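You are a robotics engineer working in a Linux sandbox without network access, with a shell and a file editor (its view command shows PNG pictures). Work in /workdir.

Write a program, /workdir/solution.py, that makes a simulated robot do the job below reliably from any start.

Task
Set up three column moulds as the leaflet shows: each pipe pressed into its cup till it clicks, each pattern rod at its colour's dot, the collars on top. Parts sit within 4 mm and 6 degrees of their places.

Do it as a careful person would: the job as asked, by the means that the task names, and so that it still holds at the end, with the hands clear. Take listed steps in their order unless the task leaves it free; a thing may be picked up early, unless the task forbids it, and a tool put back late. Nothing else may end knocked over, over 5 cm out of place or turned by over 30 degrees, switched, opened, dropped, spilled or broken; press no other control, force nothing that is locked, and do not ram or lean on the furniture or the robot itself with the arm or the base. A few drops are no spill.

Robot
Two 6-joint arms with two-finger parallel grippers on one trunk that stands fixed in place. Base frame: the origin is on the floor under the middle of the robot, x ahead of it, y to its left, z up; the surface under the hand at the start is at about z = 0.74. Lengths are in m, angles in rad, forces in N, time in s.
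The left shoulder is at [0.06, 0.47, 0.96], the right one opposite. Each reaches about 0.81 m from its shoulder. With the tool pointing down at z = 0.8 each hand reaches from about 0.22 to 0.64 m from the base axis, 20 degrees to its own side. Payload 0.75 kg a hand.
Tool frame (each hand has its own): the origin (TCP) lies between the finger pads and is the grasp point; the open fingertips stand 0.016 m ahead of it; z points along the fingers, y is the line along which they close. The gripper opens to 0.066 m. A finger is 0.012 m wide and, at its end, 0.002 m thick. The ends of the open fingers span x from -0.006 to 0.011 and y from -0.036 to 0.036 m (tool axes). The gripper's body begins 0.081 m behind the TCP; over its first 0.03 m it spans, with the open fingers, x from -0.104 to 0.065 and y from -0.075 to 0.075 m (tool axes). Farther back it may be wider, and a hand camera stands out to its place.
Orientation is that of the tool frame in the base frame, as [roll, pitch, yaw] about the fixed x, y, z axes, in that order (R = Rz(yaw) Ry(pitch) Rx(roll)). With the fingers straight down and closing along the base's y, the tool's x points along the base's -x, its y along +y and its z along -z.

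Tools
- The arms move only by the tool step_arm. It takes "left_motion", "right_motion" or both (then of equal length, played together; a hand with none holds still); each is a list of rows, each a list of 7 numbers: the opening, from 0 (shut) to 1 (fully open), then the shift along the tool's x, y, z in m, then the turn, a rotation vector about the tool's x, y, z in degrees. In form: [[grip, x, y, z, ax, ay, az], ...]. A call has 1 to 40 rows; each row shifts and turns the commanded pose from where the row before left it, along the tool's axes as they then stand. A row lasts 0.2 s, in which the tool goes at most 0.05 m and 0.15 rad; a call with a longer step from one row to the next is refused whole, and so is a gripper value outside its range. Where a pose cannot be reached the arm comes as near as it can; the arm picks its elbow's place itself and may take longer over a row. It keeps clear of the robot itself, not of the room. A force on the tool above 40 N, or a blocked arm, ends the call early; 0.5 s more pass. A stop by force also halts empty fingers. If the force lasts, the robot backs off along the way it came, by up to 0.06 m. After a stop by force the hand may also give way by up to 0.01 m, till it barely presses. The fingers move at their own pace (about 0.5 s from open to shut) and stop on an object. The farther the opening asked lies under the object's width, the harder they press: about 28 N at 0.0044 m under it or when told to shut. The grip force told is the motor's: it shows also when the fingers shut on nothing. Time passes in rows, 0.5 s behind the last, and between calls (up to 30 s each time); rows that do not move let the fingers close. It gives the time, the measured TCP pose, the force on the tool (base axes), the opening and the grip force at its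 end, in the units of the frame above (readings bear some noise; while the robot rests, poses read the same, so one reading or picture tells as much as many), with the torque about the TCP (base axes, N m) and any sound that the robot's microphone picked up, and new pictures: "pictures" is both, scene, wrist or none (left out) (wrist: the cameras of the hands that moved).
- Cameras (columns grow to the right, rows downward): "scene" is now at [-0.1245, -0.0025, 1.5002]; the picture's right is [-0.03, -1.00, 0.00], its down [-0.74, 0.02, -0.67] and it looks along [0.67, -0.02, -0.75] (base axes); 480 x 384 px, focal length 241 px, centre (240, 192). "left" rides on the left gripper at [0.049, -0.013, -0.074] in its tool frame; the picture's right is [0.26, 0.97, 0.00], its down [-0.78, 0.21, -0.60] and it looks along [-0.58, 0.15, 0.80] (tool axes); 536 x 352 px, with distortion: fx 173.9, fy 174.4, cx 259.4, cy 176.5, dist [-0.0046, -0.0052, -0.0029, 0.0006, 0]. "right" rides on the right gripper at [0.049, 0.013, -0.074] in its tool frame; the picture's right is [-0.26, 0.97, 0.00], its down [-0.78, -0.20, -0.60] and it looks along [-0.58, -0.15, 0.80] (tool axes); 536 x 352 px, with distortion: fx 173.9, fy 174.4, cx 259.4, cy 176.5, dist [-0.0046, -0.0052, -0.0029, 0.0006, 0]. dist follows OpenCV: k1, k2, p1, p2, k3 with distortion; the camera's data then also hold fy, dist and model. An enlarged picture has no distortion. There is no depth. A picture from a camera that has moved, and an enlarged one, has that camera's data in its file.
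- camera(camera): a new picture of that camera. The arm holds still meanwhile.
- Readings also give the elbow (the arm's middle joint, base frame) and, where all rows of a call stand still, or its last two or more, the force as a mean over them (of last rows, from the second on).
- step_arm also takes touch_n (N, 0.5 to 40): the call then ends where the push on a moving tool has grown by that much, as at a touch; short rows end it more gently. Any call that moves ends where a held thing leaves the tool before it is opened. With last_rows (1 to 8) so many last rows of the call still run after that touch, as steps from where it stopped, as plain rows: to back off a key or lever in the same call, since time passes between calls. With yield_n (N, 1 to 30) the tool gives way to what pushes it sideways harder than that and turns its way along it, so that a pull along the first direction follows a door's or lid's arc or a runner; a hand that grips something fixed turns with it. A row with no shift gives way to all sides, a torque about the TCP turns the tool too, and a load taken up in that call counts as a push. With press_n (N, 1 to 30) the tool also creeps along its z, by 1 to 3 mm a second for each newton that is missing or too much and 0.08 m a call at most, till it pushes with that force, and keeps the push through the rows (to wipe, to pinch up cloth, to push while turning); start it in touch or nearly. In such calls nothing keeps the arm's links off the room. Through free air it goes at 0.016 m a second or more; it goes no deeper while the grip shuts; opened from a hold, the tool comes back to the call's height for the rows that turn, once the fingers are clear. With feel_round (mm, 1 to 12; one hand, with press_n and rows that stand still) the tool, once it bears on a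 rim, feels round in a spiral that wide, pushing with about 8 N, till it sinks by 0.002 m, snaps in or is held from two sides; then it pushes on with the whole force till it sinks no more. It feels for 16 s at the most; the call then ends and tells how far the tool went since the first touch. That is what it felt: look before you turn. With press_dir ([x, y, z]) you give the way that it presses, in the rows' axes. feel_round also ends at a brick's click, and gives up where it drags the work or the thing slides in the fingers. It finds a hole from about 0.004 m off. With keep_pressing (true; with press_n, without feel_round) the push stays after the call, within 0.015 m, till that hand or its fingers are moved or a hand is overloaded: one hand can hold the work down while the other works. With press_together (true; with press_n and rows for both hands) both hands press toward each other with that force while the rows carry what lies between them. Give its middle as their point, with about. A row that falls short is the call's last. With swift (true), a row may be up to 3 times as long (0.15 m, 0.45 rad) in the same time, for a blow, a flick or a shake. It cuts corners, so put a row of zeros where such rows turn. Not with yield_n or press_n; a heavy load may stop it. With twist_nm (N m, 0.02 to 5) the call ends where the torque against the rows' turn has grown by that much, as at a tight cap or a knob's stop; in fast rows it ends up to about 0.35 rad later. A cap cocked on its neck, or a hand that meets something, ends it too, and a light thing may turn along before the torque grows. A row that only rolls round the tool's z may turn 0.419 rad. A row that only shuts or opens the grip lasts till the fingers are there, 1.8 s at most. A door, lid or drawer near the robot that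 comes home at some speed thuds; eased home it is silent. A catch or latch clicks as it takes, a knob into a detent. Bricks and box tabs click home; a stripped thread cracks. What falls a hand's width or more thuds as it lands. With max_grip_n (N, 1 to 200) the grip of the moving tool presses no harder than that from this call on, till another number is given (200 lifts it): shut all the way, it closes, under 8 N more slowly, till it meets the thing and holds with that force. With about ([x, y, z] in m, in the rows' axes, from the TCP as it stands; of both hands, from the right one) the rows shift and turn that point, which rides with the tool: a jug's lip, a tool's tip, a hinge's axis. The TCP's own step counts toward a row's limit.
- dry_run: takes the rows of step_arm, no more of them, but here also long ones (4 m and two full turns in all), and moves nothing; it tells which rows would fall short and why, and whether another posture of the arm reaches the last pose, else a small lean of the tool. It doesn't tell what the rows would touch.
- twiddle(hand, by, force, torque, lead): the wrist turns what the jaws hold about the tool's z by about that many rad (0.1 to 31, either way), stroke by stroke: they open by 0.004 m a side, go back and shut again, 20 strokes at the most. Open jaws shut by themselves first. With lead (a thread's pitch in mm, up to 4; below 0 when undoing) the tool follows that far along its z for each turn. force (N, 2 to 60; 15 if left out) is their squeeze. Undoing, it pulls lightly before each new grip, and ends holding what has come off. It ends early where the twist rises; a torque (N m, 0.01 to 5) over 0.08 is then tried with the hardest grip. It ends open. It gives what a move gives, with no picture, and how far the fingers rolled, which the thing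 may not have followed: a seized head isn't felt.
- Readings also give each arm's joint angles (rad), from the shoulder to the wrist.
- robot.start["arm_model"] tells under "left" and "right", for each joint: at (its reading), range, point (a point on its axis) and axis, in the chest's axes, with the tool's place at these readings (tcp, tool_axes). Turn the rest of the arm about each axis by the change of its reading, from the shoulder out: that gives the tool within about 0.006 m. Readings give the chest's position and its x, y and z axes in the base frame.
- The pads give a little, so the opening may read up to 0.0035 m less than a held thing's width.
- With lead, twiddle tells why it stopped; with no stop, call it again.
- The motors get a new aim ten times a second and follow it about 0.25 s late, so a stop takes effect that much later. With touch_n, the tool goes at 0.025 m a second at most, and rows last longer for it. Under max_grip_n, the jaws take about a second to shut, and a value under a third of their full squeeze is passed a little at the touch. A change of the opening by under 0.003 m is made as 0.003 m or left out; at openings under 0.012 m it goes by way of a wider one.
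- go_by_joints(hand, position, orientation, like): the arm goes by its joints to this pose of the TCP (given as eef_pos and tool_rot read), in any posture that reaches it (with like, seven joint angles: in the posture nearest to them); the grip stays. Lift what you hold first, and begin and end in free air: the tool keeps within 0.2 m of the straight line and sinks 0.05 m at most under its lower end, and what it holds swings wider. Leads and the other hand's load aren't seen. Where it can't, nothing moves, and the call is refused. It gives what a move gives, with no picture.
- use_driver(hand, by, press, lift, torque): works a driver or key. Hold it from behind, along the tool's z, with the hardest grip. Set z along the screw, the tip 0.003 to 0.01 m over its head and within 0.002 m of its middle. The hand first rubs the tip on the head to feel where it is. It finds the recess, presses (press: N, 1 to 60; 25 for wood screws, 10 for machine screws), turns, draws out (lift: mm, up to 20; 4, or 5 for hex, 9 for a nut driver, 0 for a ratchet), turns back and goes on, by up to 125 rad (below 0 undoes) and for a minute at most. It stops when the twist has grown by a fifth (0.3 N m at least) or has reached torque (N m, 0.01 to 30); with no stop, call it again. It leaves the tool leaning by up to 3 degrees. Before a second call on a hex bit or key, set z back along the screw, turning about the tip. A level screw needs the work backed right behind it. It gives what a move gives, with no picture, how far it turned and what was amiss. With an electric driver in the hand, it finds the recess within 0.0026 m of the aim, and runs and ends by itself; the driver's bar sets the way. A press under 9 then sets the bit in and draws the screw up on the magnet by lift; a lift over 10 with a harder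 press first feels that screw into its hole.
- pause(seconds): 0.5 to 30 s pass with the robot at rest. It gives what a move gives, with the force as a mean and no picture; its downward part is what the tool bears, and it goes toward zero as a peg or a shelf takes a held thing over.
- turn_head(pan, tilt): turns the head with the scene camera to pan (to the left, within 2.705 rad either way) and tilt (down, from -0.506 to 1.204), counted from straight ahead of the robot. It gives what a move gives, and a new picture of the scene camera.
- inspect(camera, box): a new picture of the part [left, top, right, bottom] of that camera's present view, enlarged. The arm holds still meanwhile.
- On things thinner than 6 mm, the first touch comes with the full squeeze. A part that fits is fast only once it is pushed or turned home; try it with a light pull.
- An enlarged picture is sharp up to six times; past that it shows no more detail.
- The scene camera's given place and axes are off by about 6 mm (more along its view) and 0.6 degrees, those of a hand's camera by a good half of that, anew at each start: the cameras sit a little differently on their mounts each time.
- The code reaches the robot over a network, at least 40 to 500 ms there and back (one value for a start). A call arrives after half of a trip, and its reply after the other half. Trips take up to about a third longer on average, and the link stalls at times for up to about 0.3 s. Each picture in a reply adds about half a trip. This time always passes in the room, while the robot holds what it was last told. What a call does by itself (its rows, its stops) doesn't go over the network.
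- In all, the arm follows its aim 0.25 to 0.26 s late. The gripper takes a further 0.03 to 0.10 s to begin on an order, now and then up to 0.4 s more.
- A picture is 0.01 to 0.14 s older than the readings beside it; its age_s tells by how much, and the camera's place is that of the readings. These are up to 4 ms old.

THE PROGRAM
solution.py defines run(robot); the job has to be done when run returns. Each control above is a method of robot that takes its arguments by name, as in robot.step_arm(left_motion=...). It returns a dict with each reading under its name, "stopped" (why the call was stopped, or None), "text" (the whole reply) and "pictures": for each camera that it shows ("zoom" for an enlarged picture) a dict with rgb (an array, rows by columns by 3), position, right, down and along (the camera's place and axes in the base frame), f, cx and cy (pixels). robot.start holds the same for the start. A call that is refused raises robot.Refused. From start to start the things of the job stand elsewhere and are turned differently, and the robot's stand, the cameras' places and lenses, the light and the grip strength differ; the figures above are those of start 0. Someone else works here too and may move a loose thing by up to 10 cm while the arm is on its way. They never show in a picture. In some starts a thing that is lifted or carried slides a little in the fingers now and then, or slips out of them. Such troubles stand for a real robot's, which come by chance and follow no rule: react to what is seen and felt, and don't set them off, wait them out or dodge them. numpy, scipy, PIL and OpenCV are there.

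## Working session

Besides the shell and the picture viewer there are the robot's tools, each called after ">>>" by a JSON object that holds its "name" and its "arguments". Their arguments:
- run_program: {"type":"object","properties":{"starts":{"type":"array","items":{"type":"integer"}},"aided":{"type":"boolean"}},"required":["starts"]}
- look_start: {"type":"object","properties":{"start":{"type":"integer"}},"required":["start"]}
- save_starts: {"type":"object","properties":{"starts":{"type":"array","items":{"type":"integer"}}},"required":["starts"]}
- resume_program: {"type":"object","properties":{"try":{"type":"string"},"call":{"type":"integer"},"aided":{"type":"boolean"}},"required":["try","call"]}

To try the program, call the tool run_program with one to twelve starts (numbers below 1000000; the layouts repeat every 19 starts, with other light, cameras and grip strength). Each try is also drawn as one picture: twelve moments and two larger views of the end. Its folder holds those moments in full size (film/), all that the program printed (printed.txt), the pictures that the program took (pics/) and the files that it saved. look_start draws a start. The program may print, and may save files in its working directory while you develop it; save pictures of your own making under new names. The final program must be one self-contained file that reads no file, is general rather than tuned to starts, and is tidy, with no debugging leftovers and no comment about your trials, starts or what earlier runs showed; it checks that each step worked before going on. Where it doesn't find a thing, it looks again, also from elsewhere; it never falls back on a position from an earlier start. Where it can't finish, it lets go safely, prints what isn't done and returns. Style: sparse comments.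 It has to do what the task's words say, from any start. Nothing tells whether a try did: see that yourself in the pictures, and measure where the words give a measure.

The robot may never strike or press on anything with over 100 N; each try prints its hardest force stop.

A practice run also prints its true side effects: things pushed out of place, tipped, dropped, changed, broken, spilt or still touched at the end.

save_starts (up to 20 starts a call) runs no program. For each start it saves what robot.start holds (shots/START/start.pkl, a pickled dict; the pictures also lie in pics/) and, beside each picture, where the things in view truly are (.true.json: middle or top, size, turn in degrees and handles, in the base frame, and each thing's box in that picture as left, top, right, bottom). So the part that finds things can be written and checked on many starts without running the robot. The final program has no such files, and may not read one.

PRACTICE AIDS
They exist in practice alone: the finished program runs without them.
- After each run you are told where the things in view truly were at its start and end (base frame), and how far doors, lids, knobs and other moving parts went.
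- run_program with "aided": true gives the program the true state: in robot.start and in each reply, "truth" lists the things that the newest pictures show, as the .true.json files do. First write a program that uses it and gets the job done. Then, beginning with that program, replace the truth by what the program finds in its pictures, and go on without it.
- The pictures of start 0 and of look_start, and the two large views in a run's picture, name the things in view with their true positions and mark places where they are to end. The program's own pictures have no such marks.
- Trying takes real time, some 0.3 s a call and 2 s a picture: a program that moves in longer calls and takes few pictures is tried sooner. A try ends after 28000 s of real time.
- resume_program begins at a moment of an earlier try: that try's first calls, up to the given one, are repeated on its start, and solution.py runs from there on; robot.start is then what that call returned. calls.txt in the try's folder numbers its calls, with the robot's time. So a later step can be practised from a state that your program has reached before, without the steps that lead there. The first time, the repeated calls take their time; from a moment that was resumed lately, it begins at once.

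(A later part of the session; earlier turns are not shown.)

View /workdir/m.png

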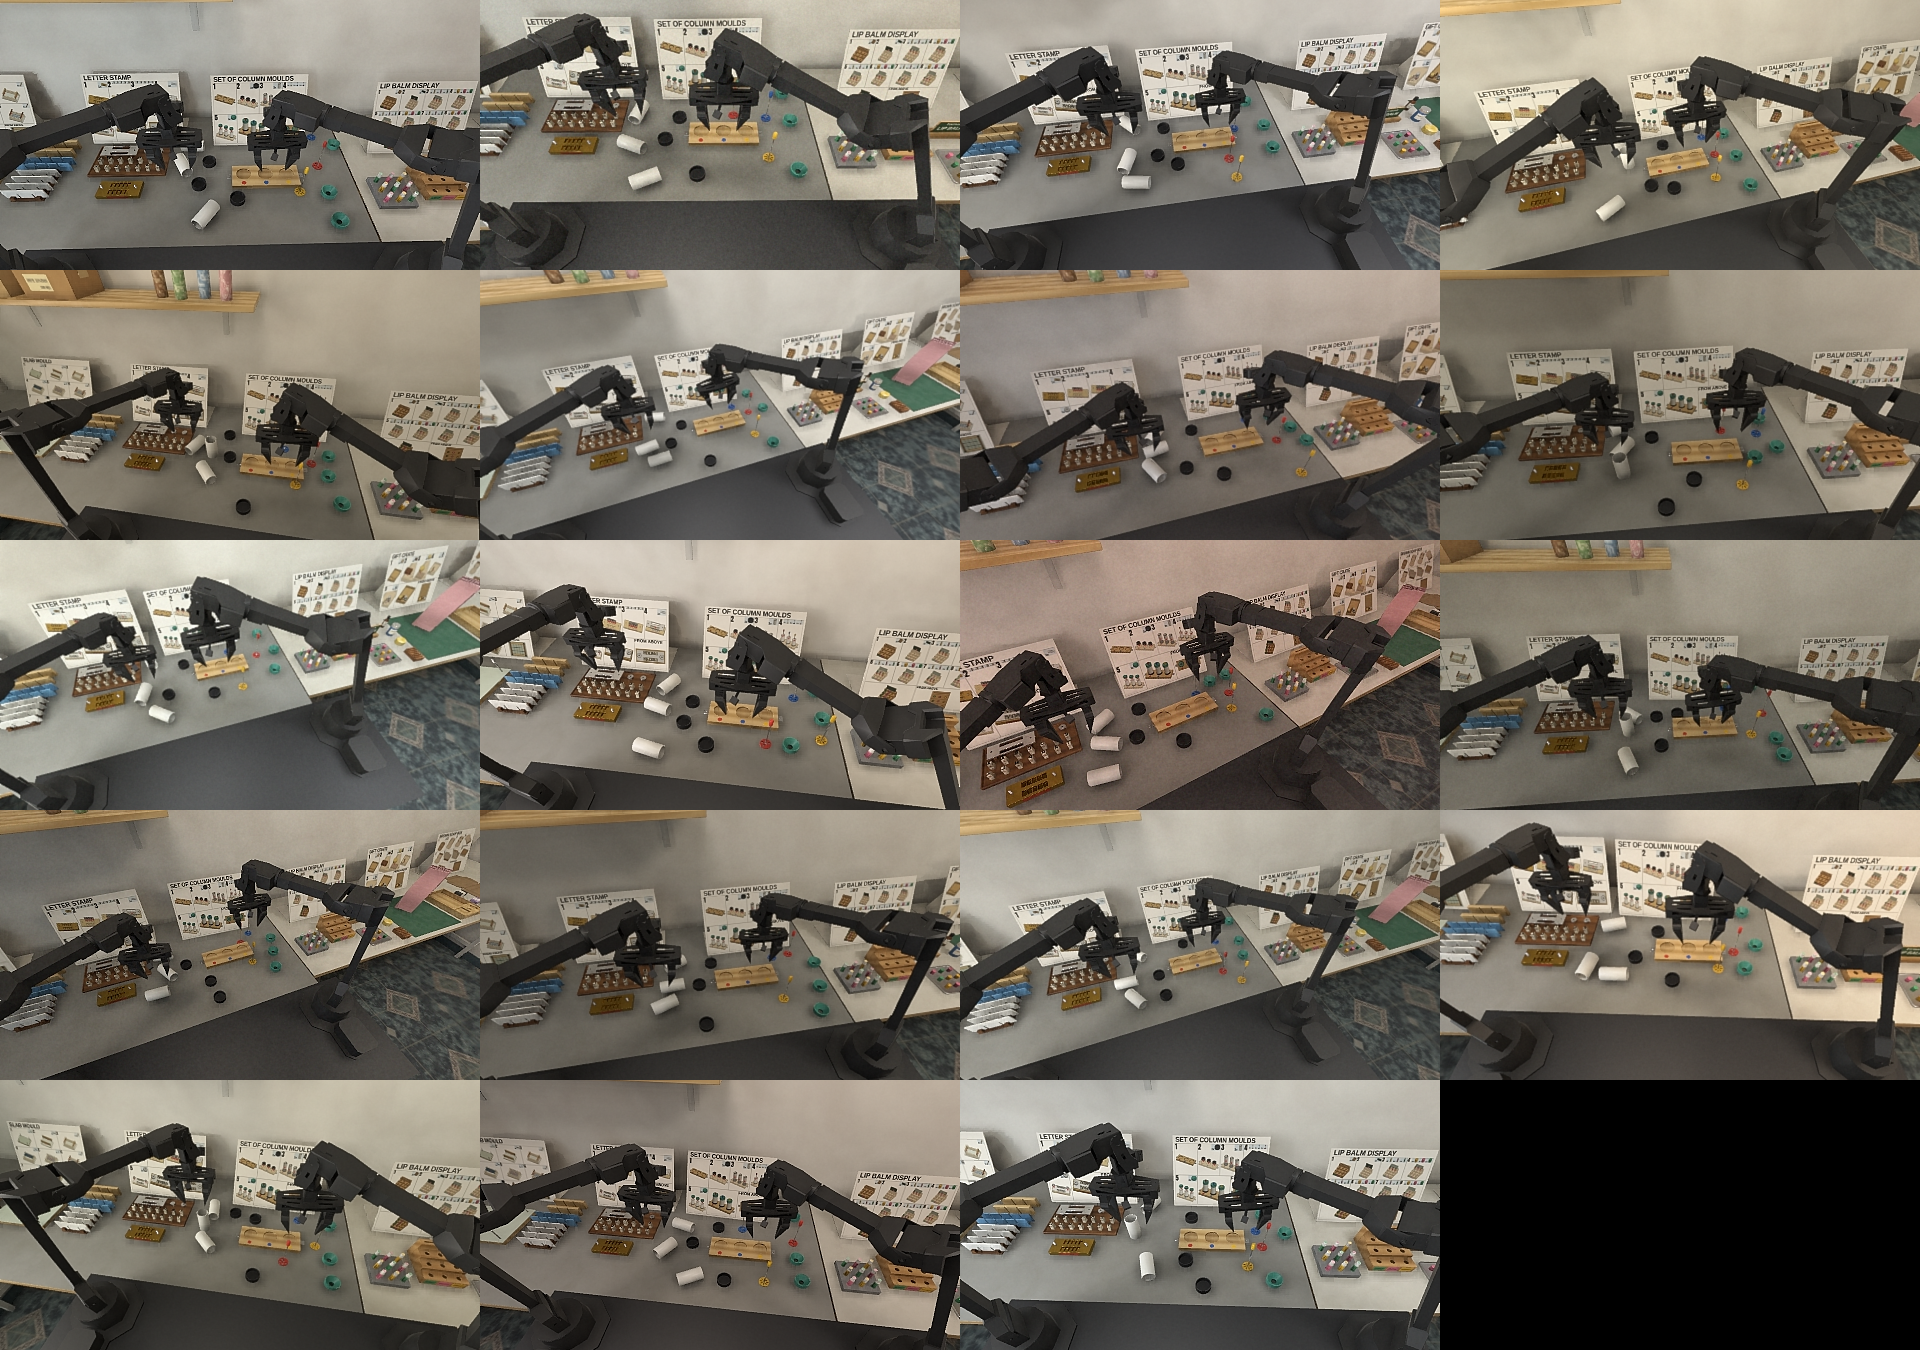

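```bash
cd /workdir; cat > solution.py <<'E'
import numpy as np, json
from scipy.spatial.transform import Rotation as Rot
from PIL import Image
def show(r):
    print(r['text'])
def run(robot):
    s=robot.start
    print(json.dumps(s.get('truth'))[:6000])
    r=robot.go_by_joints(hand='left',position=[0.30,0.50,1.05],orientation=[np.pi,0,np.pi]); show(r)
    r=robot.go_by_joints(hand='right',position=[0.30,-0.60,1.05],orientation=[np.pi,0,np.pi]); show(r)
    r=robot.camera(camera='scene'); show(r); print(r.keys())
    print(json.dumps(r.get('truth'))[:6000])
    r=robot.inspect(camera='scene',box=[205,88,315,172]); show(r)
    p=r['pictures']['zoom']; print({k:(v if k!='rgb' else v.shape) for k,v in p.items()})
    r=robot.inspect(camera='scene',box=[205,88,265,130])
    r=robot.inspect(camera='scene',box=[255,88,315,130])
    r=robot.inspect(camera='scene',box=[205,125,265,170])
    r=robot.inspect(camera='scene',box=[255,125,315,170])
    r=robot.inspect(camera='scene',box=[225,160,335,230])
    r=robot.inspect(camera='scene',box=[160,150,260,255])
    r=robot.inspect(camera='scene',box=[280,140,360,255])
E
```

```text
(no output)
```

>>> {"name": "run_program", "arguments": {"starts": [0], "aided": true}}

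```text
start 0: the program ran to its end; ended at 5 s after 11 calls; force stops 0; side effects: none; picture: runs/003_start0/film.png
truly, at the start (base frame, m): end cup middle [0.401, -0.005, 0.751], turned -88.0 degrees; red pattern rod middle [0.57, -0.35, 0.81], turned 99.0 degrees; pouring collar middle [0.294, -0.36, 0.754], turned -47.0 degrees; end cup middle [0.474, 0.147, 0.751], turned 0.0 degrees; blue pattern rod middle [0.758, -0.365, 0.81], turned 6.0 degrees; pouring collar middle [0.418, -0.355, 0.754], turned 41.0 degrees; end cup middle [0.596, 0.113, 0.751], turned 149.0 degrees; yellow pattern rod middle [0.434, -0.25, 0.81], turned -38.0 degrees; pouring collar middle [0.688, -0.448, 0.754], turned 174.0 degrees; mould pipe middle [0.326, 0.107, 0.765], turned -124.0 degrees; mould pipe middle [0.567, 0.22, 0.765], turned 117.0 degrees; mould pipe middle [0.686, 0.191, 0.765], turned 166.0 degrees; letter t middle [0.562, 0.324, 0.759], turned -90.0 degrees; letter r middle [0.562, 0.366, 0.759], turned -90.0 degrees; brass letter holder middle [0.453, 0.45, 0.76], turned -90.0 degrees; letter e middle [0.606, 0.324, 0.759], turned -90.0 degrees
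truly, at the end (base frame, m): end cup middle [0.401, -0.005, 0.751], turned -88.0 degrees; red pattern rod middle [0.57, -0.35, 0.81], turned 99.0 degrees; pouring collar middle [0.294, -0.36, 0.754], turned -47.0 degrees; end cup middle [0.474, 0.147, 0.751], turned 0.0 degrees; blue pattern rod middle [0.758, -0.365, 0.81], turned 6.0 degrees; pouring collar middle [0.418, -0.355, 0.754], turned 41.0 degrees; end cup middle [0.596, 0.113, 0.751], turned 149.0 degrees; yellow pattern rod middle [0.434, -0.25, 0.81], turned -38.0 degrees; pouring collar middle [0.688, -0.448, 0.754], turned 174.0 degrees; mould pipe middle [0.326, 0.107, 0.765], turned -124.0 degrees; mould pipe middle [0.567, 0.22, 0.765], turned 117.0 degrees; mould pipe middle [0.686, 0.191, 0.765], turned 166.0 degrees; honey lip balm middle [0.372, -0.6, 0.776], turned -90.0 degrees; rose lip balm middle [0.372, -0.554, 0.776], turned -90.0 degrees; mint lip balm middle [0.372, -0.646, 0.776], turned -40.0 degrees; mint lip balm middle [0.418, -0.6, 0.776], turned -90.0 degrees
88.0, "tilt": 0, "foot_top_z": [0.74, 0.762]}, {"name": "red pattern rod", "centre": [0.57, -0.35, 0.81], "size": [0.042, 0.042, 0.14], "yaw": 99.0, "tilt": 0, "foot_top_z": [0.74, 0.88]}, {"name": "pouring collar", "centre": [0.294, -0.36, 0.754], "size": [0.058, 0.058, 0.028], "yaw": -47.0, "tilt": 0, "foot_top_z": [0.74, 0.768]}, {"name": "end cup", "centre": [0.474, 0.147, 0.751], "size": [0.058, 0.058, 0.022], "yaw": 0.0, "tilt": 0, "foot_top_z": [0.74, 0.762]}, {"name": "blue pattern rod", "centre": [0.758, -0.365, 0.81], "size": [0.042, 0.042, 0.14], "yaw": 6.0, "tilt": 0, "foot_top_z": [0.74, 0.88]}, {"name": "pouring collar", "centre": [0.418, -0.355, 0.754], "size": [0.058, 0.058, 0.028], "yaw": 41.0, "tilt": 0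, "foot_top_z": [0.74, 0.768]}, {"name": "end cup", "centre": [0.596, 0.113, 0.751], "size": [0.058, 0.058, 0.022], "yaw": 149.0, "tilt": 0, "foot_top_z": [0.74, 0.762]}, {"name": "yellow pattern rod", "centre": [0.434, -0.25, 0.81], "size": [0.042, 0.042, 0.14], "yaw": -38.0, "tilt": 0, "foot_top_z": [0.74, 0.88]}, {"name": "pouring collar", "centre": [0.688, -0.448, 0.754], "size": [0.058, 0.058, 0.028], "yaw": 174.0, "tilt": 0, "foot_top_z": [0.74, 0.768]}, {"name": "mould pipe", "centre": [0.326, 0.107, 0.765], "size": [0.05, 0.05, 0.1], "yaw": -124.0, "tilt": 90, "foot_top_z": [0.74, 0.79]}, {"name": "mould pipe", "centre": [0.567, 0.22, 0.765], "size": [0.05, 0.05, 0.1], "yaw": 117.0, "tilt": 90, "foot_top_z": [0.74, 0.79]}, {"name": "mould pipe", "centre": [0.686, 0.191, 0.765], "size": [0.05, 0.05, 0.1], "yaw": 166.0, "tilt": 90, "foot_top_z": [0.74, 0.79]}, {"name": "honey lip balm", "centre": [0.372, -0.6, 0.776], "size": [0.015, 0.015, 0.062], "yaw": -90.0, "tilt": 0, "foot_top_z": [0.745, 0.807]}, {"name": "rose lip balm", "centre": [0.372, -0.554, 0.776], "size": [0.015, 0.015, 0.062], "yaw": -90.0, "tilt": 0, "foot_top_z": [0.745, 0.807]}, {"name": "mint lip balm", "centre": [0.372, -0.646, 0.776], "size": [0.015, 0.015, 0.062], "yaw": -40.0, "tilt": 0, "foot_top_z": [0.745, 0.807]}, {"name": "mint lip balm", "centre": [0.418, -0.6, 0.776], "size": [0.015, 0.015, 0.062], "yaw": -90.0, "tilt": 0, "foot_top_z": [0.745, 0.807]}]
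4.36 times; it has an f, cx and cy of its own
{'position': array([-0.1245, -0.0025,  1.5002]), 'right': array([-0.0302, -0.9995,  0.    ]), 'down': array([-0.7449,  0.0225, -0.6667]), 'along': array([ 0.6664, -0.0201, -0.7453]), 'f': 1051.5, 'cx': 152.7, 'cy': 462.5, 'age_s': 0.042, 'rgb': (384, 480, 3)}
```

```bash
cd /workdir; ls -R runs/003_start0; cat runs/003_start0/calls.txt; cut -c1-300 runs/003_start0/printed.txt | head -90
```

```text
runs/003_start0:
calls.txt
film
film.png
pics
printed.txt
solution.py

runs/003_start0/film:
00_0s.png
01_0s.png
02_0s.png
03_4s.png
04_4s.png
05_4s.png
06_4s.png
07_4s.png
08_4s.png
09_5s.png
10_5s.png
11_5s.png

runs/003_start0/pics:
000_left.json
000_left.png
000_right.json
000_right.png
000_scene.json
000_scene.png
003_scene.json
003_scene.png
004_zoom.json
004_zoom.png
005_zoom.json
005_zoom.png
006_zoom.json
006_zoom.png
007_zoom.json
007_zoom.png
008_zoom.json
008_zoom.png
009_zoom.json
009_zoom.png
010_zoom.json
010_zoom.png
011_zoom.json
011_zoom.png
1 1.9 s go_by_joints
2 4.2 s go_by_joints
3 4.3 s camera
4 4.4 s inspect
5 4.5 s inspect
6 4.6 s inspect
7 4.7 s inspect
8 4.7 s inspect
9 4.9 s inspect
10 5.0 s inspect
11 5.1 s inspect
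[{"name": "end cup", "centre": [0.401, -0.005, 0.751], "size": [0.058, 0.058, 0.022], "yaw": -88.0, "tilt": 0, "foot_top_z": [0.74, 0.762]}, {"name": "red pattern rod", "centre": [0.57, -0.35, 0.81], "size": [0.042, 0.042, 0.14], "yaw": 99.0, "tilt": 0, "foot_top_z": [0.74, 0.88]}, {"name": "pouring
time_s: 1.9
left_eef_pos: [0.3003, 0.4992, 1.0461]
left_tool_rot: [-3.142, -0.017, -3.14]
left_contact_force: [1.8, 1.1, 1.0]
left_wrist_torque: [-0.04, 0.04, 0.0]
left_opening: 0.0659
left_gripper_force: 0.2
left_joint angles: [-0.12, -0.374, 0.0, 1.995, -0.002, 1.538, -0.119]
left_elbow: [0.0058, 0.4641, 1.2611]
right_eef_pos: [0.3359, -0.108, 1.0015]
right_tool_rot: [-3.123, -0.012, -3.136]
right_contact_force: [0.0, -0.2, 1.0]
right_wrist_torque: [-0.01, 0.0, -0.01]
right_opening: 0.0659
right_gripper_force: 0.1
right_joint angles: [0.92, 0.356, 0.0, 1.279, -0.002, 1.529, 0.915]
right_elbow: [0.1567, -0.3421, 1.22]
chest position: [0.0001, 0.0, 0.96]
chest axes: [[1.0, 0.0, 0.0], [0.0, 1.0, 0.0], [0.0, 0.0, 1.0]]
head pan, tilt: [-0.03, 0.841]
time_s: 4.2
left_eef_pos: [0.2998, 0.4994, 1.0458]
left_tool_rot: [-3.142, -0.017, -3.142]
left_contact_force: [1.9, -0.4, 1.1]
left_wrist_torque: [-0.02, 0.0, 0.09]
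left_opening: 0.0659
left_gripper_force: 0.1
left_joint angles: [-0.12, -0.374, 0.0, 1.997, -0.002, 1.538, -0.122]
left_elbow: [0.006, 0.463, 1.2609]
right_eef_pos: [0.3016, -0.5992, 1.0448]
right_tool_rot: [3.133, -0.017, 3.141]
right_contact_force: [2.4, -0.7, 0.5]
right_wrist_torque: [0.02, 0.02, -0.02]
right_opening: 0.0659
right_gripper_force: 0.0
right_joint angles: [-0.49, -0.265, 0.0, 1.904, -0.002, 1.522, -0.49]
right_elbow: [0.0411, -0.46, 1.2651]
chest position: [0.0001, 0.0, 0.96]
chest axes: [[1.0, -0.0001, 0.0], [0.0001, 1.0, 0.0], [0.0, 0.0, 1.0]]
head pan, tilt: [-0.03, 0.841]
taken
dict_keys(['stopped', 'text', 'taken', 'truth', 'pictures'])
[{"name": "end cup", "centre": [0.401, -0.005, 0.751], "size": [0.058, 0.058, 0.022], "yaw": -88.0, "tilt": 0, "foot_top_z": [0.74, 0.762]}, {"name": "red pattern rod", "centre": [0.57, -0.35, 0.81], "size": [0.042, 0.042, 0.14], "yaw": 99.0, "tilt": 0, "foot_top_z": [0.74, 0.88]}, {"name": "pouring
4.36 times; it has an f, cx and cy of its own
{'position': array([-0.1245, -0.0025,  1.5002]), 'right': array([-0.0302, -0.9995,  0.    ]), 'down': array([-0.7449,  0.0225, -0.6667]), 'along': array([ 0.6664, -0.0201, -0.7453]), 'f': 1051.5, 'cx': 152.7, 'cy': 462.5, 'age_s': 0.042, 'rgb': (384, 480, 3)}
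```

```bash
cd /workdir; cat > mont.py <<'E'
import sys
from PIL import Image, ImageDraw
def mont(files,out,cols=2,scale=1.0):
    ims=[Image.open(f).convert('RGB') for f in files]
    w=int(max(i.width for i in ims)*scale);h=int(max(i.height for i in ims)*scale)
    rows=(len(ims)+cols-1)//cols
    W=Image.new('RGB',(w*cols,h*rows))
    for k,i in enumerate(ims):
        i=i.resize((int(i.width*scale),int(i.height*scale)),Image.LANCZOS)
        ImageDraw.Draw(i).text((3,3),files[k].split('/')[-1],fill=(255,255,0))
        W.paste(i,((k%cols)*w,(k//cols)*h))
    W.save(out)
if __name__=='__main__':
    mont(sys.argv[4:],sys.argv[1],int(sys.argv[2]),float(sys.argv[3]))
E
P=runs/003_start0/pics; python3 mont.py m.png 2 1.5 $P/005_zoom.png $P/006_zoom.png $P/007_zoom.png $P/008_zoom.png; python3 mont.py m2.png 2 1.5 $P/003_scene.png $P/009_zoom.png $P/010_zoom.png $P/011_zoom.png
```

```text
(no output)
```

View /workdir/m.png

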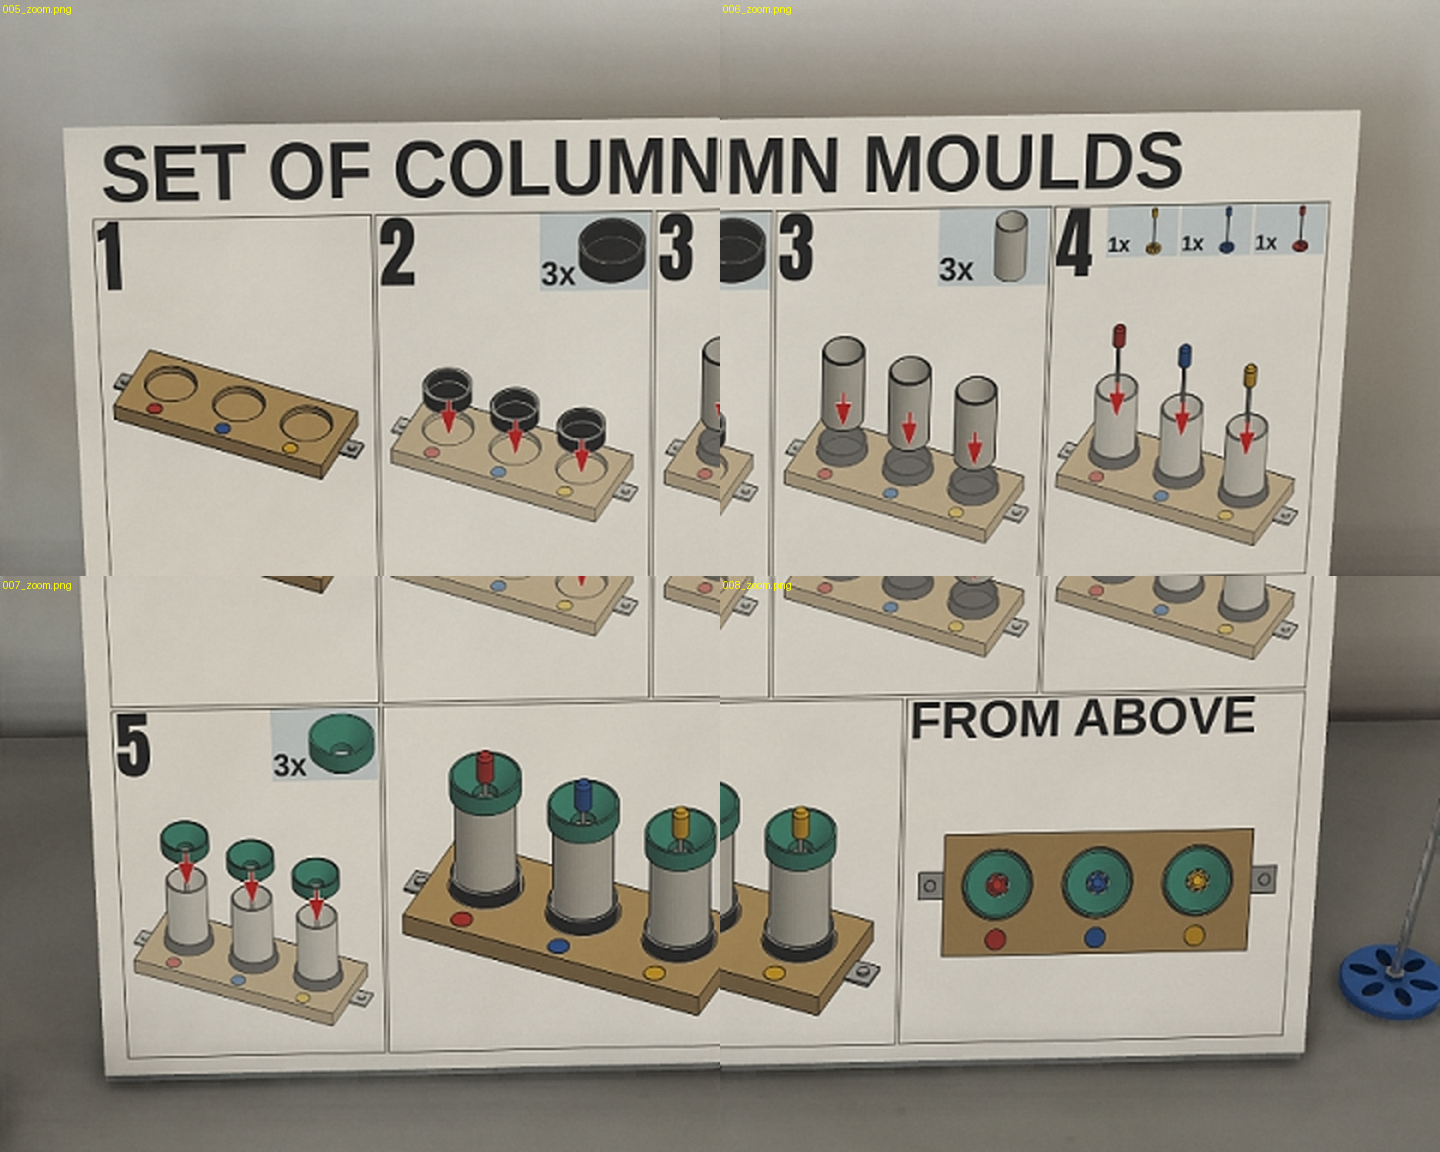

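View /workdir/m2.png

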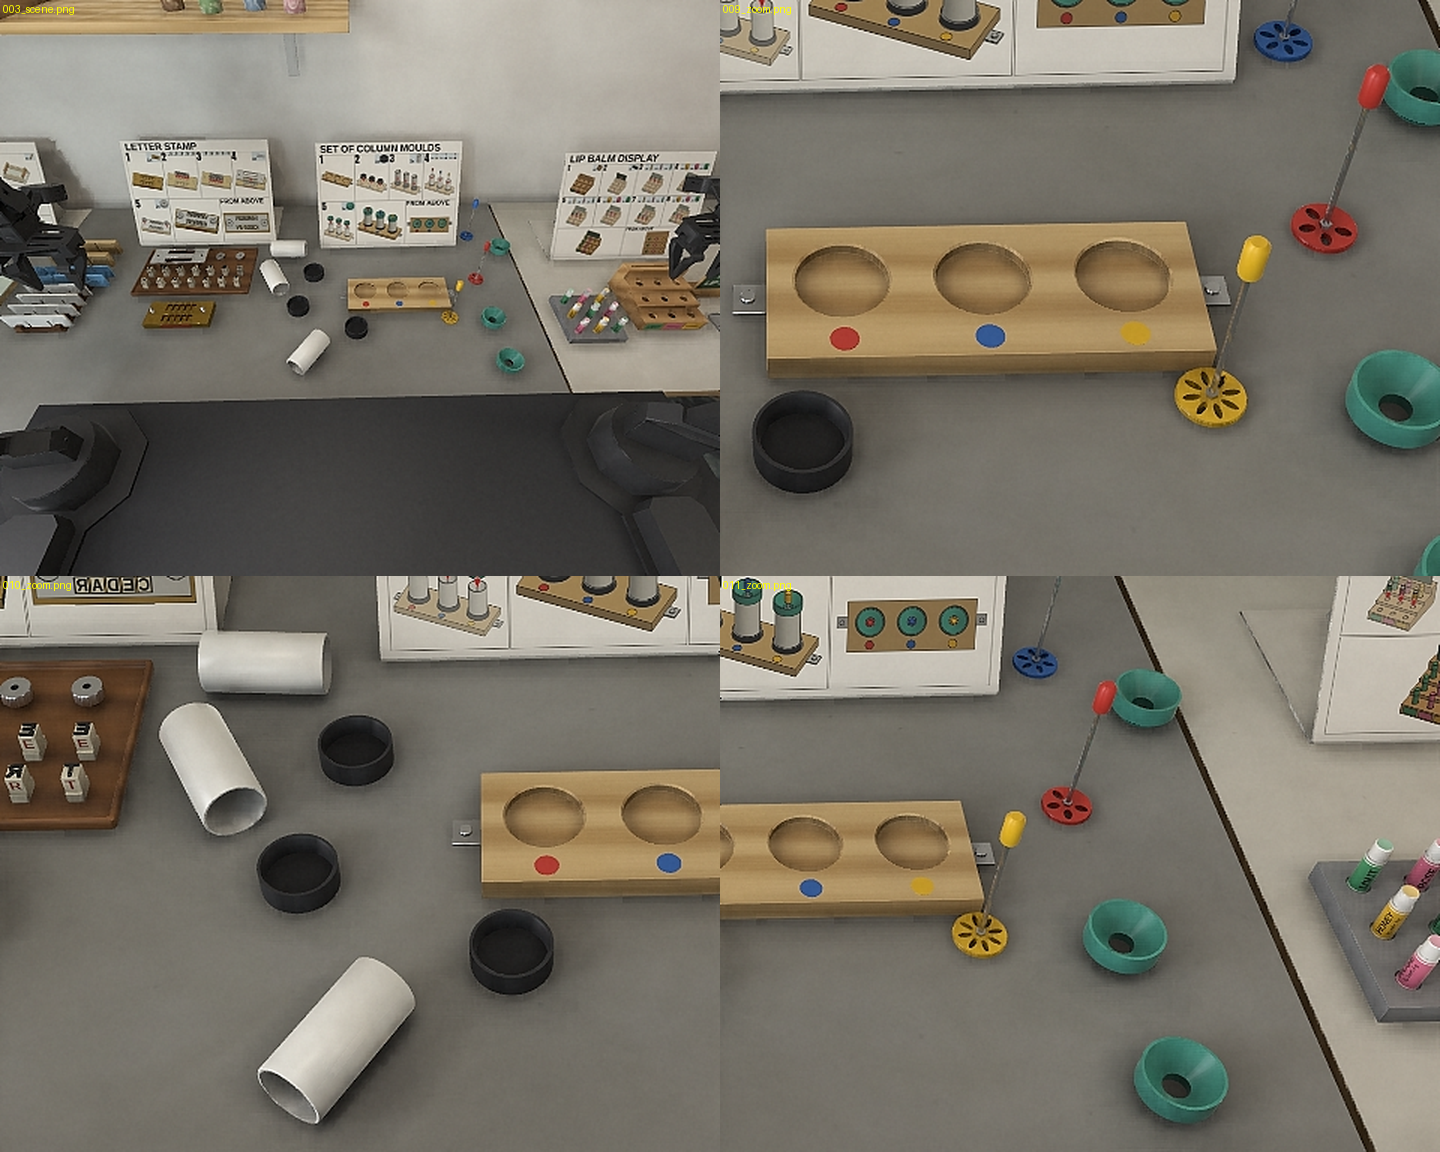

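```bash
cd /workdir
cat > lay2.py <<'E'
import json,pickle,numpy as np,cv2
for s in range(19):
    d=pickle.load(open(f'shots/{s}/start.pkl','rb'))
    h=None
    for c in ['scene','left','right']:
        for t in json.load(open(f'shots/{s}/pics/000_{c}.true.json'))['things']:
            if t['name']=='brass letter holder': h=(t['centre'],t['yaw'])
    p=d['pictures']['scene']
    # top view
    xs=np.arange(0.85,0.15,-0.002); ys=np.arange(0.5,-0.75,-0.002)
    X,Y=np.meshgrid(xs,ys,indexing='ij')
    P=np.stack([X,Y,np.full_like(X,0.758)],-1)-p['position']
    z=P@p['along']; u=p['cx']+p['f']*(P@p['right'])/z; v=p['cy']+p['f']*(P@p['down'])/z
    im=cv2.remap(p['rgb'],u.astype('f4'),v.astype('f4'),cv2.INTER_LINEAR)
    hsv=cv2.cvtColor(im,cv2.COLOR_RGB2HSV)
    m=((hsv[...,0]>8)&(hsv[...,0]<28)&(hsv[...,1]>80)&(hsv[...,2]>70)).astype('u1')
    n,l,st,c=cv2.connectedComponentsWithStats(m)
    out=[]
    for i in range(1,n):
        if st[i,4]>2000 and -0.45<ys[int(c[i,0])]<0.15: out.append((round(xs[st[i,1]],3),round(xs[st[i,1]+st[i,3]-1],3),round(ys[st[i,0]],3),round(ys[st[i,0]+st[i,2]-1],3)))
    print(s,h,[tuple(map(float,o)) for o in out])
E
python3 lay2.py; cat runs/003_start0/pics/009_zoom.json
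```

```text
0 ([0.453, 0.45, 0.76], -90.0) [(0.576, 0.408, 0.014, -0.272)]
1 ([0.453, 0.55, 0.76], -90.0) [(0.59, 0.46, 0.126, -0.152)]
2 None [(0.562, 0.446, 0.014, -0.26)]
3 None [(0.562, 0.432, -0.032, -0.312)]
4 None [(0.56, 0.386, 0.11, -0.174)]
5 ([0.453, 0.35, 0.76], -90.0) [(0.566, 0.448, -0.096, -0.37)]
6 ([0.453, 0.25, 0.76], -90.0) [(0.594, 0.46, -0.196, -0.484)]
7 ([0.453, 0.4, 0.76], -90.0) [(0.582, 0.454, -0.026, -0.308)]
8 ([0.503, 0.45, 0.76], -90.0) [(0.628, 0.492, 0.016, -0.256)]
9 ([0.453, 0.55, 0.76], -90.0) [(0.556, 0.43, 0.128, -0.148)]
10 ([0.453, 0.25, 0.76], -90.0) [(0.552, 0.418, -0.166, -0.452)]
11 ([0.453, 0.4, 0.76], -90.0) [(0.588, 0.454, -0.026, -0.31)]
12 ([0.503, 0.35, 0.76], -90.0) [(0.642, 0.438, -0.088, -0.372)]
13 ([0.453, 0.35, 0.76], -90.0) [(0.58, 0.45, -0.088, -0.37)]
14 ([0.453, 0.35, 0.76], -90.0) [(0.578, 0.452, -0.078, -0.358)]
15 ([0.453, 0.55, 0.76], -90.0) [(0.578, 0.394, 0.122, -0.17)]
16 ([0.453, 0.55, 0.76], -90.0) [(0.564, 0.434, 0.114, -0.168)]
17 ([0.453, 0.55, 0.76], -90.0) [(0.574, 0.416, 0.13, -0.152)]
18 None [(0.562, 0.442, 0.11, -0.162)]
{"position": [-0.1245, -0.0025, 1.5002], "right": [-0.0302, -0.9995, 0.0], "down": [-0.7449, 0.0225, -0.6667], "along": [0.6664, -0.0201, -0.7453], "f": 1051.5, "cx": 65.5, "cy": 178.9, "age_s": 0.043}
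```

```bash
cd /workdir; mkdir -p src; cat > src/kin0.py <<'E'
import numpy as np, json, pickle
from scipy.spatial.transform import Rotation as Rot
SIDE = {'left': 1.0, 'right': -1.0}
def rx(a):
    c, s = np.cos(a), np.sin(a); return np.array([[1, 0, 0], [0, c, -s], [0, s, c]])
def ry(a):
    c, s = np.cos(a), np.sin(a); return np.array([[c, 0, s], [0, 1, 0], [-s, 0, c]])
def rz(a):
    c, s = np.cos(a), np.sin(a); return np.array([[c, -s, 0], [s, c, 0], [0, 0, 1]])
def pose(R, p):
    T = np.eye(4); T[:3, :3] = R; T[:3, 3] = p; return T
def fk(hand, q):
    s = SIDE[hand]
    R = rz(-s*q[0]) @ ry(q[1])
    p = np.array([0.06, 0.47*s, 0.96]) + R @ [0.06, 0, 0.3]
    R = R @ ry(q[2])
    p = p + R @ [0, 0, 0.3]
    R = R @ rz(-s*q[3]) @ ry(q[4]) @ rz(-s*q[5])
    return pose(R, p + R @ [0, 0, 0.2])
def read(r, hand):
    return pose(Rot.from_euler('xyz', r[hand+'_tool_rot']).as_matrix(), r[hand+'_eef_pos'])
def joints(r, hand):
    return np.delete(np.array(r[hand+'_joint angles']), 2)
E
cat > t.py <<'E'
import sys; sys.path.insert(0,'src')
from kin0 import *
np.set_printoptions(precision=4,suppress=True)
for s in [0,1,2,3]:
    d=pickle.load(open(f'shots/{s}/start.pkl','rb'))
    for h in SIDE:
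        T=read(d,h); F=fk(h,np.delete(d['arm_model'][h]['at'],2))
        D=np.linalg.inv(T)@F
        p=d['pictures'][h]
        C=np.linalg.inv(T)@pose(np.array([p['right'],p['down'],p['along']]).T,p['position'])
        print(s,h,D[:3,3],np.degrees(Rot.from_matrix(D[:3,:3]).as_rotvec()),C[:3,3],C[:3,2],p['f'],p['fy'],p['cx'],p['cy'],p['dist'])
E
python3 t.py
```

```text
0 left [-0.0003 -0.0008  0.0006] [-0.0427  0.0638  0.0697] [ 0.0487 -0.0132 -0.0739] [-0.5768  0.1529  0.8024] 173.9 174.4 259.4 176.5 [-0.0046 -0.0052 -0.0029  0.0006  0.    ]
0 right [-0.0002  0.0002  0.0003] [ 0.0059  0.0288 -0.0407] [ 0.0486  0.0129 -0.0748] [-0.5775 -0.153   0.8019] 173.9 174.4 259.4 176.5 [-0.0046 -0.0052 -0.0029  0.0006  0.    ]
1 left [-0.0002 -0.0005  0.0002] [0.0239 0.0421 0.1117] [ 0.0488 -0.0131 -0.0745] [-0.5774  0.1516  0.8022] 173.9 174.4 259.4 176.5 [-0.0046 -0.0052 -0.0029  0.0006  0.    ]
1 right [0.     0.0002 0.0005] [ 0.0023  0.0801 -0.0894] [ 0.049   0.0128 -0.0745] [-0.5773 -0.1524  0.8022] 173.9 174.4 259.4 176.5 [-0.0046 -0.0052 -0.0029  0.0006  0.    ]
2 left [-0.     -0.0002  0.0003] [0.0211 0.0966 0.0486] [ 0.0486 -0.013  -0.0743] [-0.576   0.1525  0.8031] 173.9 174.4 259.4 176.5 [-0.0046 -0.0052 -0.0029  0.0006  0.    ]
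2 right [-0.0001  0.0005  0.0004] [-0.013  -0.0322 -0.0033] [ 0.0484  0.0129 -0.0747] [-0.5776 -0.1533  0.8018] 173.9 174.4 259.4 176.5 [-0.0046 -0.0052 -0.0029  0.0006  0.    ]
3 left [-0.0002 -0.0006  0.0004] [-0.0413  0.0595 -0.0114] [ 0.0486 -0.0131 -0.0743] [-0.5772  0.1521  0.8022] 173.9 174.4 259.4 176.5 [-0.0046 -0.0052 -0.0029  0.0006  0.    ]
3 right [-0.0002  0.0004  0.0004] [-0.0376 -0.0072 -0.0494] [ 0.0483  0.0125 -0.0744] [-0.578  -0.1541  0.8014] 173.9 174.4 259.4 176.5 [-0.0046 -0.0052 -0.0029  0.0006  0.    ]
```

```bash
cd /workdir; cat > src/exp1.py <<'E'
def tool(hand, p, tilt, roll=0.0, yaw=0.0):
    s = SIDE[hand]
    az = np.arctan2(p[1]-0.47*s, p[0]-0.06) + np.radians(yaw)
    return pose(rz(az) @ ry(np.pi-np.radians(tilt)) @ rz(np.radians(roll)), p)
LOG=[]
def keep(tag, r, rd=None):
    LOG.append((tag, r, rd))
def goto(robot, hand, T):
    return robot.go_by_joints(hand=hand, position=T[:3,3].tolist(), orientation=Rot.from_matrix(T[:3,:3]).as_euler('xyz').tolist())
def err(r, hand, T):
    M=read(r,hand)
    return np.round((M[:3,3]-T[:3,3])*1000,1), np.round(np.degrees(Rot.from_matrix(M[:3,:3]@T[:3,:3].T).as_rotvec()),2), r[hand+'_contact_force'], r['time_s']
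def run(robot):
    keep('start',robot.start)
    goto(robot,'left',tool('left',[0.3,0.5,1.05],0))
    T=tool('right',[0.45,-0.15,0.98],10)
    r=goto(robot,'right',T); print('go',*err(r,'right',T))
    for i in range(3):
        r=robot.step_arm(right_motion=[[1,0,0,0,0,0,0]]); print('zero',*err(r,'right',T))
    for d in [(0.001,0,0)]*6+[(-0.001,0,0)]*6+[(0,0.001,0)]*6+[(0,-0.001,0)]*6+[(0,0,0.001)]*6+[(0,0,-0.001)]*6:
        r=robot.step_arm(right_motion=[[1,*d,0,0,0]]); print(d,*err(r,'right',T))
    for hand,poses in (('right',[([0.45,-0.15,0.98],0,0,0),([0.45,-0.15,0.98],0,0,-40),([0.45,-0.15,0.98],0,0,40),([0.45,-0.15,0.98],0,180,-40),([0.45,-0.15,0.94],20,0,0),
            ([0.5,-0.08,0.90],20,0,0),([0.52,-0.05,0.87],35,0,0),([0.52,-0.05,0.82],35,0,0),([0.52,-0.13,0.82],15,0,0),([0.52,-0.13,0.82],15,0,-30),([0.5,-0.05,0.98],30,0,0),([0.3,-0.1,0.95],0,0,0),([0.3,-0.25,0.98],0,0,0),
            ([0.3,-0.36,0.88],0,0,0),([0.29,-0.36,0.80],0,0,0),([0.3,-0.36,0.98],0,0,0),([0.45,-0.15,0.98],0,0,0)]),
            ('left',[([0.4,0.15,0.98],0,0,0),([0.4,0.15,0.98],0,0,40),([0.4,0.15,0.98],0,180,40),([0.45,0.05,0.92],20,0,0),([0.5,0.0,0.86],35,0,0),([0.474,0.147,0.82],0,0,0),([0.474,0.147,0.79],0,0,0),([0.3,0.1,0.86],0,0,0),([0.4,0.15,0.98],0,0,0)])):
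        for k,(p,t,ro,ya) in enumerate(poses):
            T=tool(hand,p,t,ro,ya)
            try: r=goto(robot,hand,T)
            except robot.Refused as e:
                print('refused',e); continue
            r=robot.step_arm(**{hand+'_motion':[[1,0,0,0,0,0,0]]},pictures='wrist')
            print(hand,k,*err(r,hand,T)); keep(hand,r)
            if (hand,k) in (('right',8),('right',14),('left',6),('left',7),('right',12)):
                keep('zoom'+hand,robot.inspect(camera=hand,box=[130,0,400,180]),r)
            if (hand,k) in (('right',4),('right',3),('right',7)):
                keep('zoomscene',robot.inspect(camera='scene',box=[210,100,350,212]),r)
        goto(robot,hand,tool(hand,[0.3,0.55*SIDE[hand],1.05],0))
    pickle.dump(LOG,open('log.pkl','wb'))
E
cat src/kin0.py src/exp1.py > solution.py
```

```text
(no output)
```

>>> {"name": "run_program", "arguments": {"starts": [0], "aided": true}}

```text
start 0: the program ran to its end; ended at 98 s after 103 calls; force stops 0; side effects: none; picture: runs/004_start0/film.png
truly, at the start (base frame, m): end cup middle [0.401, -0.005, 0.751], turned -88.0 degrees; red pattern rod middle [0.57, -0.35, 0.81], turned 99.0 degrees; pouring collar middle [0.294, -0.36, 0.754], turned -47.0 degrees; end cup middle [0.474, 0.147, 0.751], turned 0.0 degrees; blue pattern rod middle [0.758, -0.365, 0.81], turned 6.0 degrees; pouring collar middle [0.418, -0.355, 0.754], turned 41.0 degrees; end cup middle [0.596, 0.113, 0.751], turned 149.0 degrees; yellow pattern rod middle [0.434, -0.25, 0.81], turned -38.0 degrees; pouring collar middle [0.688, -0.448, 0.754], turned 174.0 degrees; mould pipe middle [0.326, 0.107, 0.765], turned -124.0 degrees; mould pipe middle [0.567, 0.22, 0.765], turned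 117.0 degrees; mould pipe middle [0.686, 0.191, 0.765], turned 166.0 degrees; letter t middle [0.562, 0.324, 0.759], turned -90.0 degrees; letter r middle [0.562, 0.366, 0.759], turned -90.0 degrees; brass letter holder middle [0.453, 0.45, 0.76], turned -90.0 degrees; letter e middle [0.606, 0.324, 0.759], turned -90.0 degrees
truly, at the end (base frame, m): end cup middle [0.401, -0.005, 0.751], turned -88.0 degrees; red pattern rod middle [0.57, -0.35, 0.81], turned 99.0 degrees; pouring collar middle [0.294, -0.36, 0.754], turned -47.0 degrees; end cup middle [0.474, 0.147, 0.751], turned 0.0 degrees; blue pattern rod middle [0.758, -0.365, 0.81], turned 6.0 degrees; pouring collar middle [0.418, -0.355, 0.754], turned 41.0 degrees; end cup middle [0.596, 0.113, 0.751], turned 149.0 degrees; yellow pattern rod middle [0.434, -0.25, 0.81], turned -38.0 degrees; pouring collar middle [0.688, -0.448, 0.754], turned 174.0 degrees; mould pipe middle [0.326, 0.107, 0.765], turned -124.0 degrees; mould pipe middle [0.567, 0.22, 0.765], turned 117.0 degrees; mould pipe middle [0.686, 0.191, 0.765], turned 166.0 degrees; rose lip balm middle [0.372, -0.554, 0.776], turned -90.0 degrees; honey lip balm middle [0.372, -0.6, 0.776], turned -90.0 degrees; honey lip balm middle [0.418, -0.554, 0.776], turned -40.0 degrees; mint lip balm middle [0.372, -0.646, 0.776], turned -40.0 degrees
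 -0.4, -0.3] 26.7
(0, 0, 0.001) [-2.7  0.8 -9.8] [-0.64  0.92 -0.07] [-2.3, -0.7, 0.0] 27.5
(0, 0, 0.001) [ -2.2   1.2 -10.6] [-0.64  0.92 -0.07] [-1.5, -0.2, -0.2] 28.3
(0, 0, 0.001) [ -1.8   1.5 -11.5] [-0.64  0.92 -0.07] [-0.8, 0.1, 1.4] 29.1
(0, 0, -0.001) [ -1.8   1.5 -11.6] [-0.64  0.92 -0.07] [0.2, 0.3, 0.3] 29.8
(0, 0, -0.001) [ -1.9   1.3 -11.7] [-0.64  0.92 -0.07] [0.0, 0.5, 0.2] 30.6
(0, 0, -0.001) [ -2.6   0.4 -11.9] [-0.82  1.14 -0.07] [-1.2, -1.4, -0.1] 31.4
(0, 0, -0.001) [ -2.8   0.2 -12. ] [-0.89  1.23 -0.07] [-0.7, -0.9, 0.1] 32.1
(0, 0, -0.001) [ -3.5  -0.1 -12.1] [-1.    1.37 -0.07] [-1.2, -1.4, -0.8] 32.9
(0, 0, -0.001) [ -3.8  -0.5 -12.1] [-1.11  1.5  -0.07] [-1.4, -2.6, -0.7] 33.7
right 0 [-4.  -1.  -9.8] [-0.89  1.12 -0.09] [-3.7, -3.3, -0.8] 35.5
right 1 [-3.4 -1.  -9.3] [-1.    1.09  0.55] [-2.2, -1.7, -0.1] 37.6
right 2 [-3.  -0.9 -9.3] [-0.9   1.08 -0.16] [-2.0, -1.8, -0.8] 40.2
right 3 [-3.2 -0.4 -9.6] [-0.76  1.21 -0.16] [-1.8, -2.2, -0.8] 43.1
right 4 [ -1.9  -0.9 -16.2] [-1.47  1.47  0.36] [3.3, 2.4, -0.9] 46.5
right 5 [ -3.1  -5.4 -12. ] [-1.25  1.12 -0.1 ] [-2.6, -3.0, -0.7] 48.6
right 6 [ 0.  -3.6 -7.6] [-0.94  0.92 -0.13] [1.3, 0.6, 0.7] 50.7
right 7 [-0.2 -3.9 -7. ] [-0.94  0.92 -0.13] [0.3, 0.9, 0.8] 52.4
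right 8 [ -7.2  -4.5 -17.4] [-1.4   1.73  0.21] [-1.4, -1.9, 0.1] 54.6
right 9 [ -4.   -5.5 -10.5] [-0.91  1.32  0.13] [-1.7, -1.6, 0.5] 56.7
right 10 [ -2.   -3.1 -28.4] [-2.17  2.17 -0.3 ] [1.0, 1.6, -0.5] 58.8
right 11 [ -0.3  -0.6 -14.1] [-1.54  0.9  -0.44] [1.9, 2.8, 0.6] 60.8
right 12 [-1.3  1.4 -6.9] [-0.91  1.03  0.21] [1.5, 1.7, 0.5] 62.9
right 13 [-2.2  0.7 -4.6] [-0.64  1.16  0.39] [2.1, 0.3, -0.4] 65.0
right 14 [ 0.5 -1.6 -0.3] [ 0.08  0.04 -0.55] [0.5, -1.3, 0.1] 66.9
right 15 [-4.6 -0.4 -8.9] [-0.83  1.57  0.68] [-0.4, 0.1, -1.7] 69.4
right 16 [-1.1 -3.9 -9.5] [-0.78  0.92 -0.14] [-2.4, -2.4, -1.1] 72.2
left 0 [-2.5  2.3 -8.4] [ 0.89  0.97 -0.14] [-2.7, 2.9, -0.4] 76.7
left 1 [-2.5  2.1 -8.5] [ 0.96  1.03 -0.45] [-2.0, 2.2, -0.5] 78.7
left 2 [-1.4  1.5 -8.7] [0.88 0.87 0.56] [-0.4, 0.1, 0.9] 82.6
left 3 [ -2.3   4.4 -11. ] [ 1.12  0.99 -0.29] [-2.5, 1.7, -0.1] 85.9
left 4 [ -5.5   3.5 -13.4] [ 1.53  1.45 -0.31] [-2.2, 3.4, 0.7] 88.0
left 5 [ -4.    2.1 -13.9] [ 0.92  1.03 -0.06] [2.3, -1.9, 0.6] 90.2
left 6 [-2.8  0.9 -5.6] [ 0.5   0.49 -0.06] [-0.8, -0.4, 1.6] 91.8
left 7 [ -2.6   3.6 -13.7] [ 1.66  1.12 -0.07] [1.3, -1.6, -0.7] 94.0
left 8 [ -2.    2.2 -16.9] [ 1.72  1.69 -0.03] [-0.5, 0.8, -0.6] 96.1
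```

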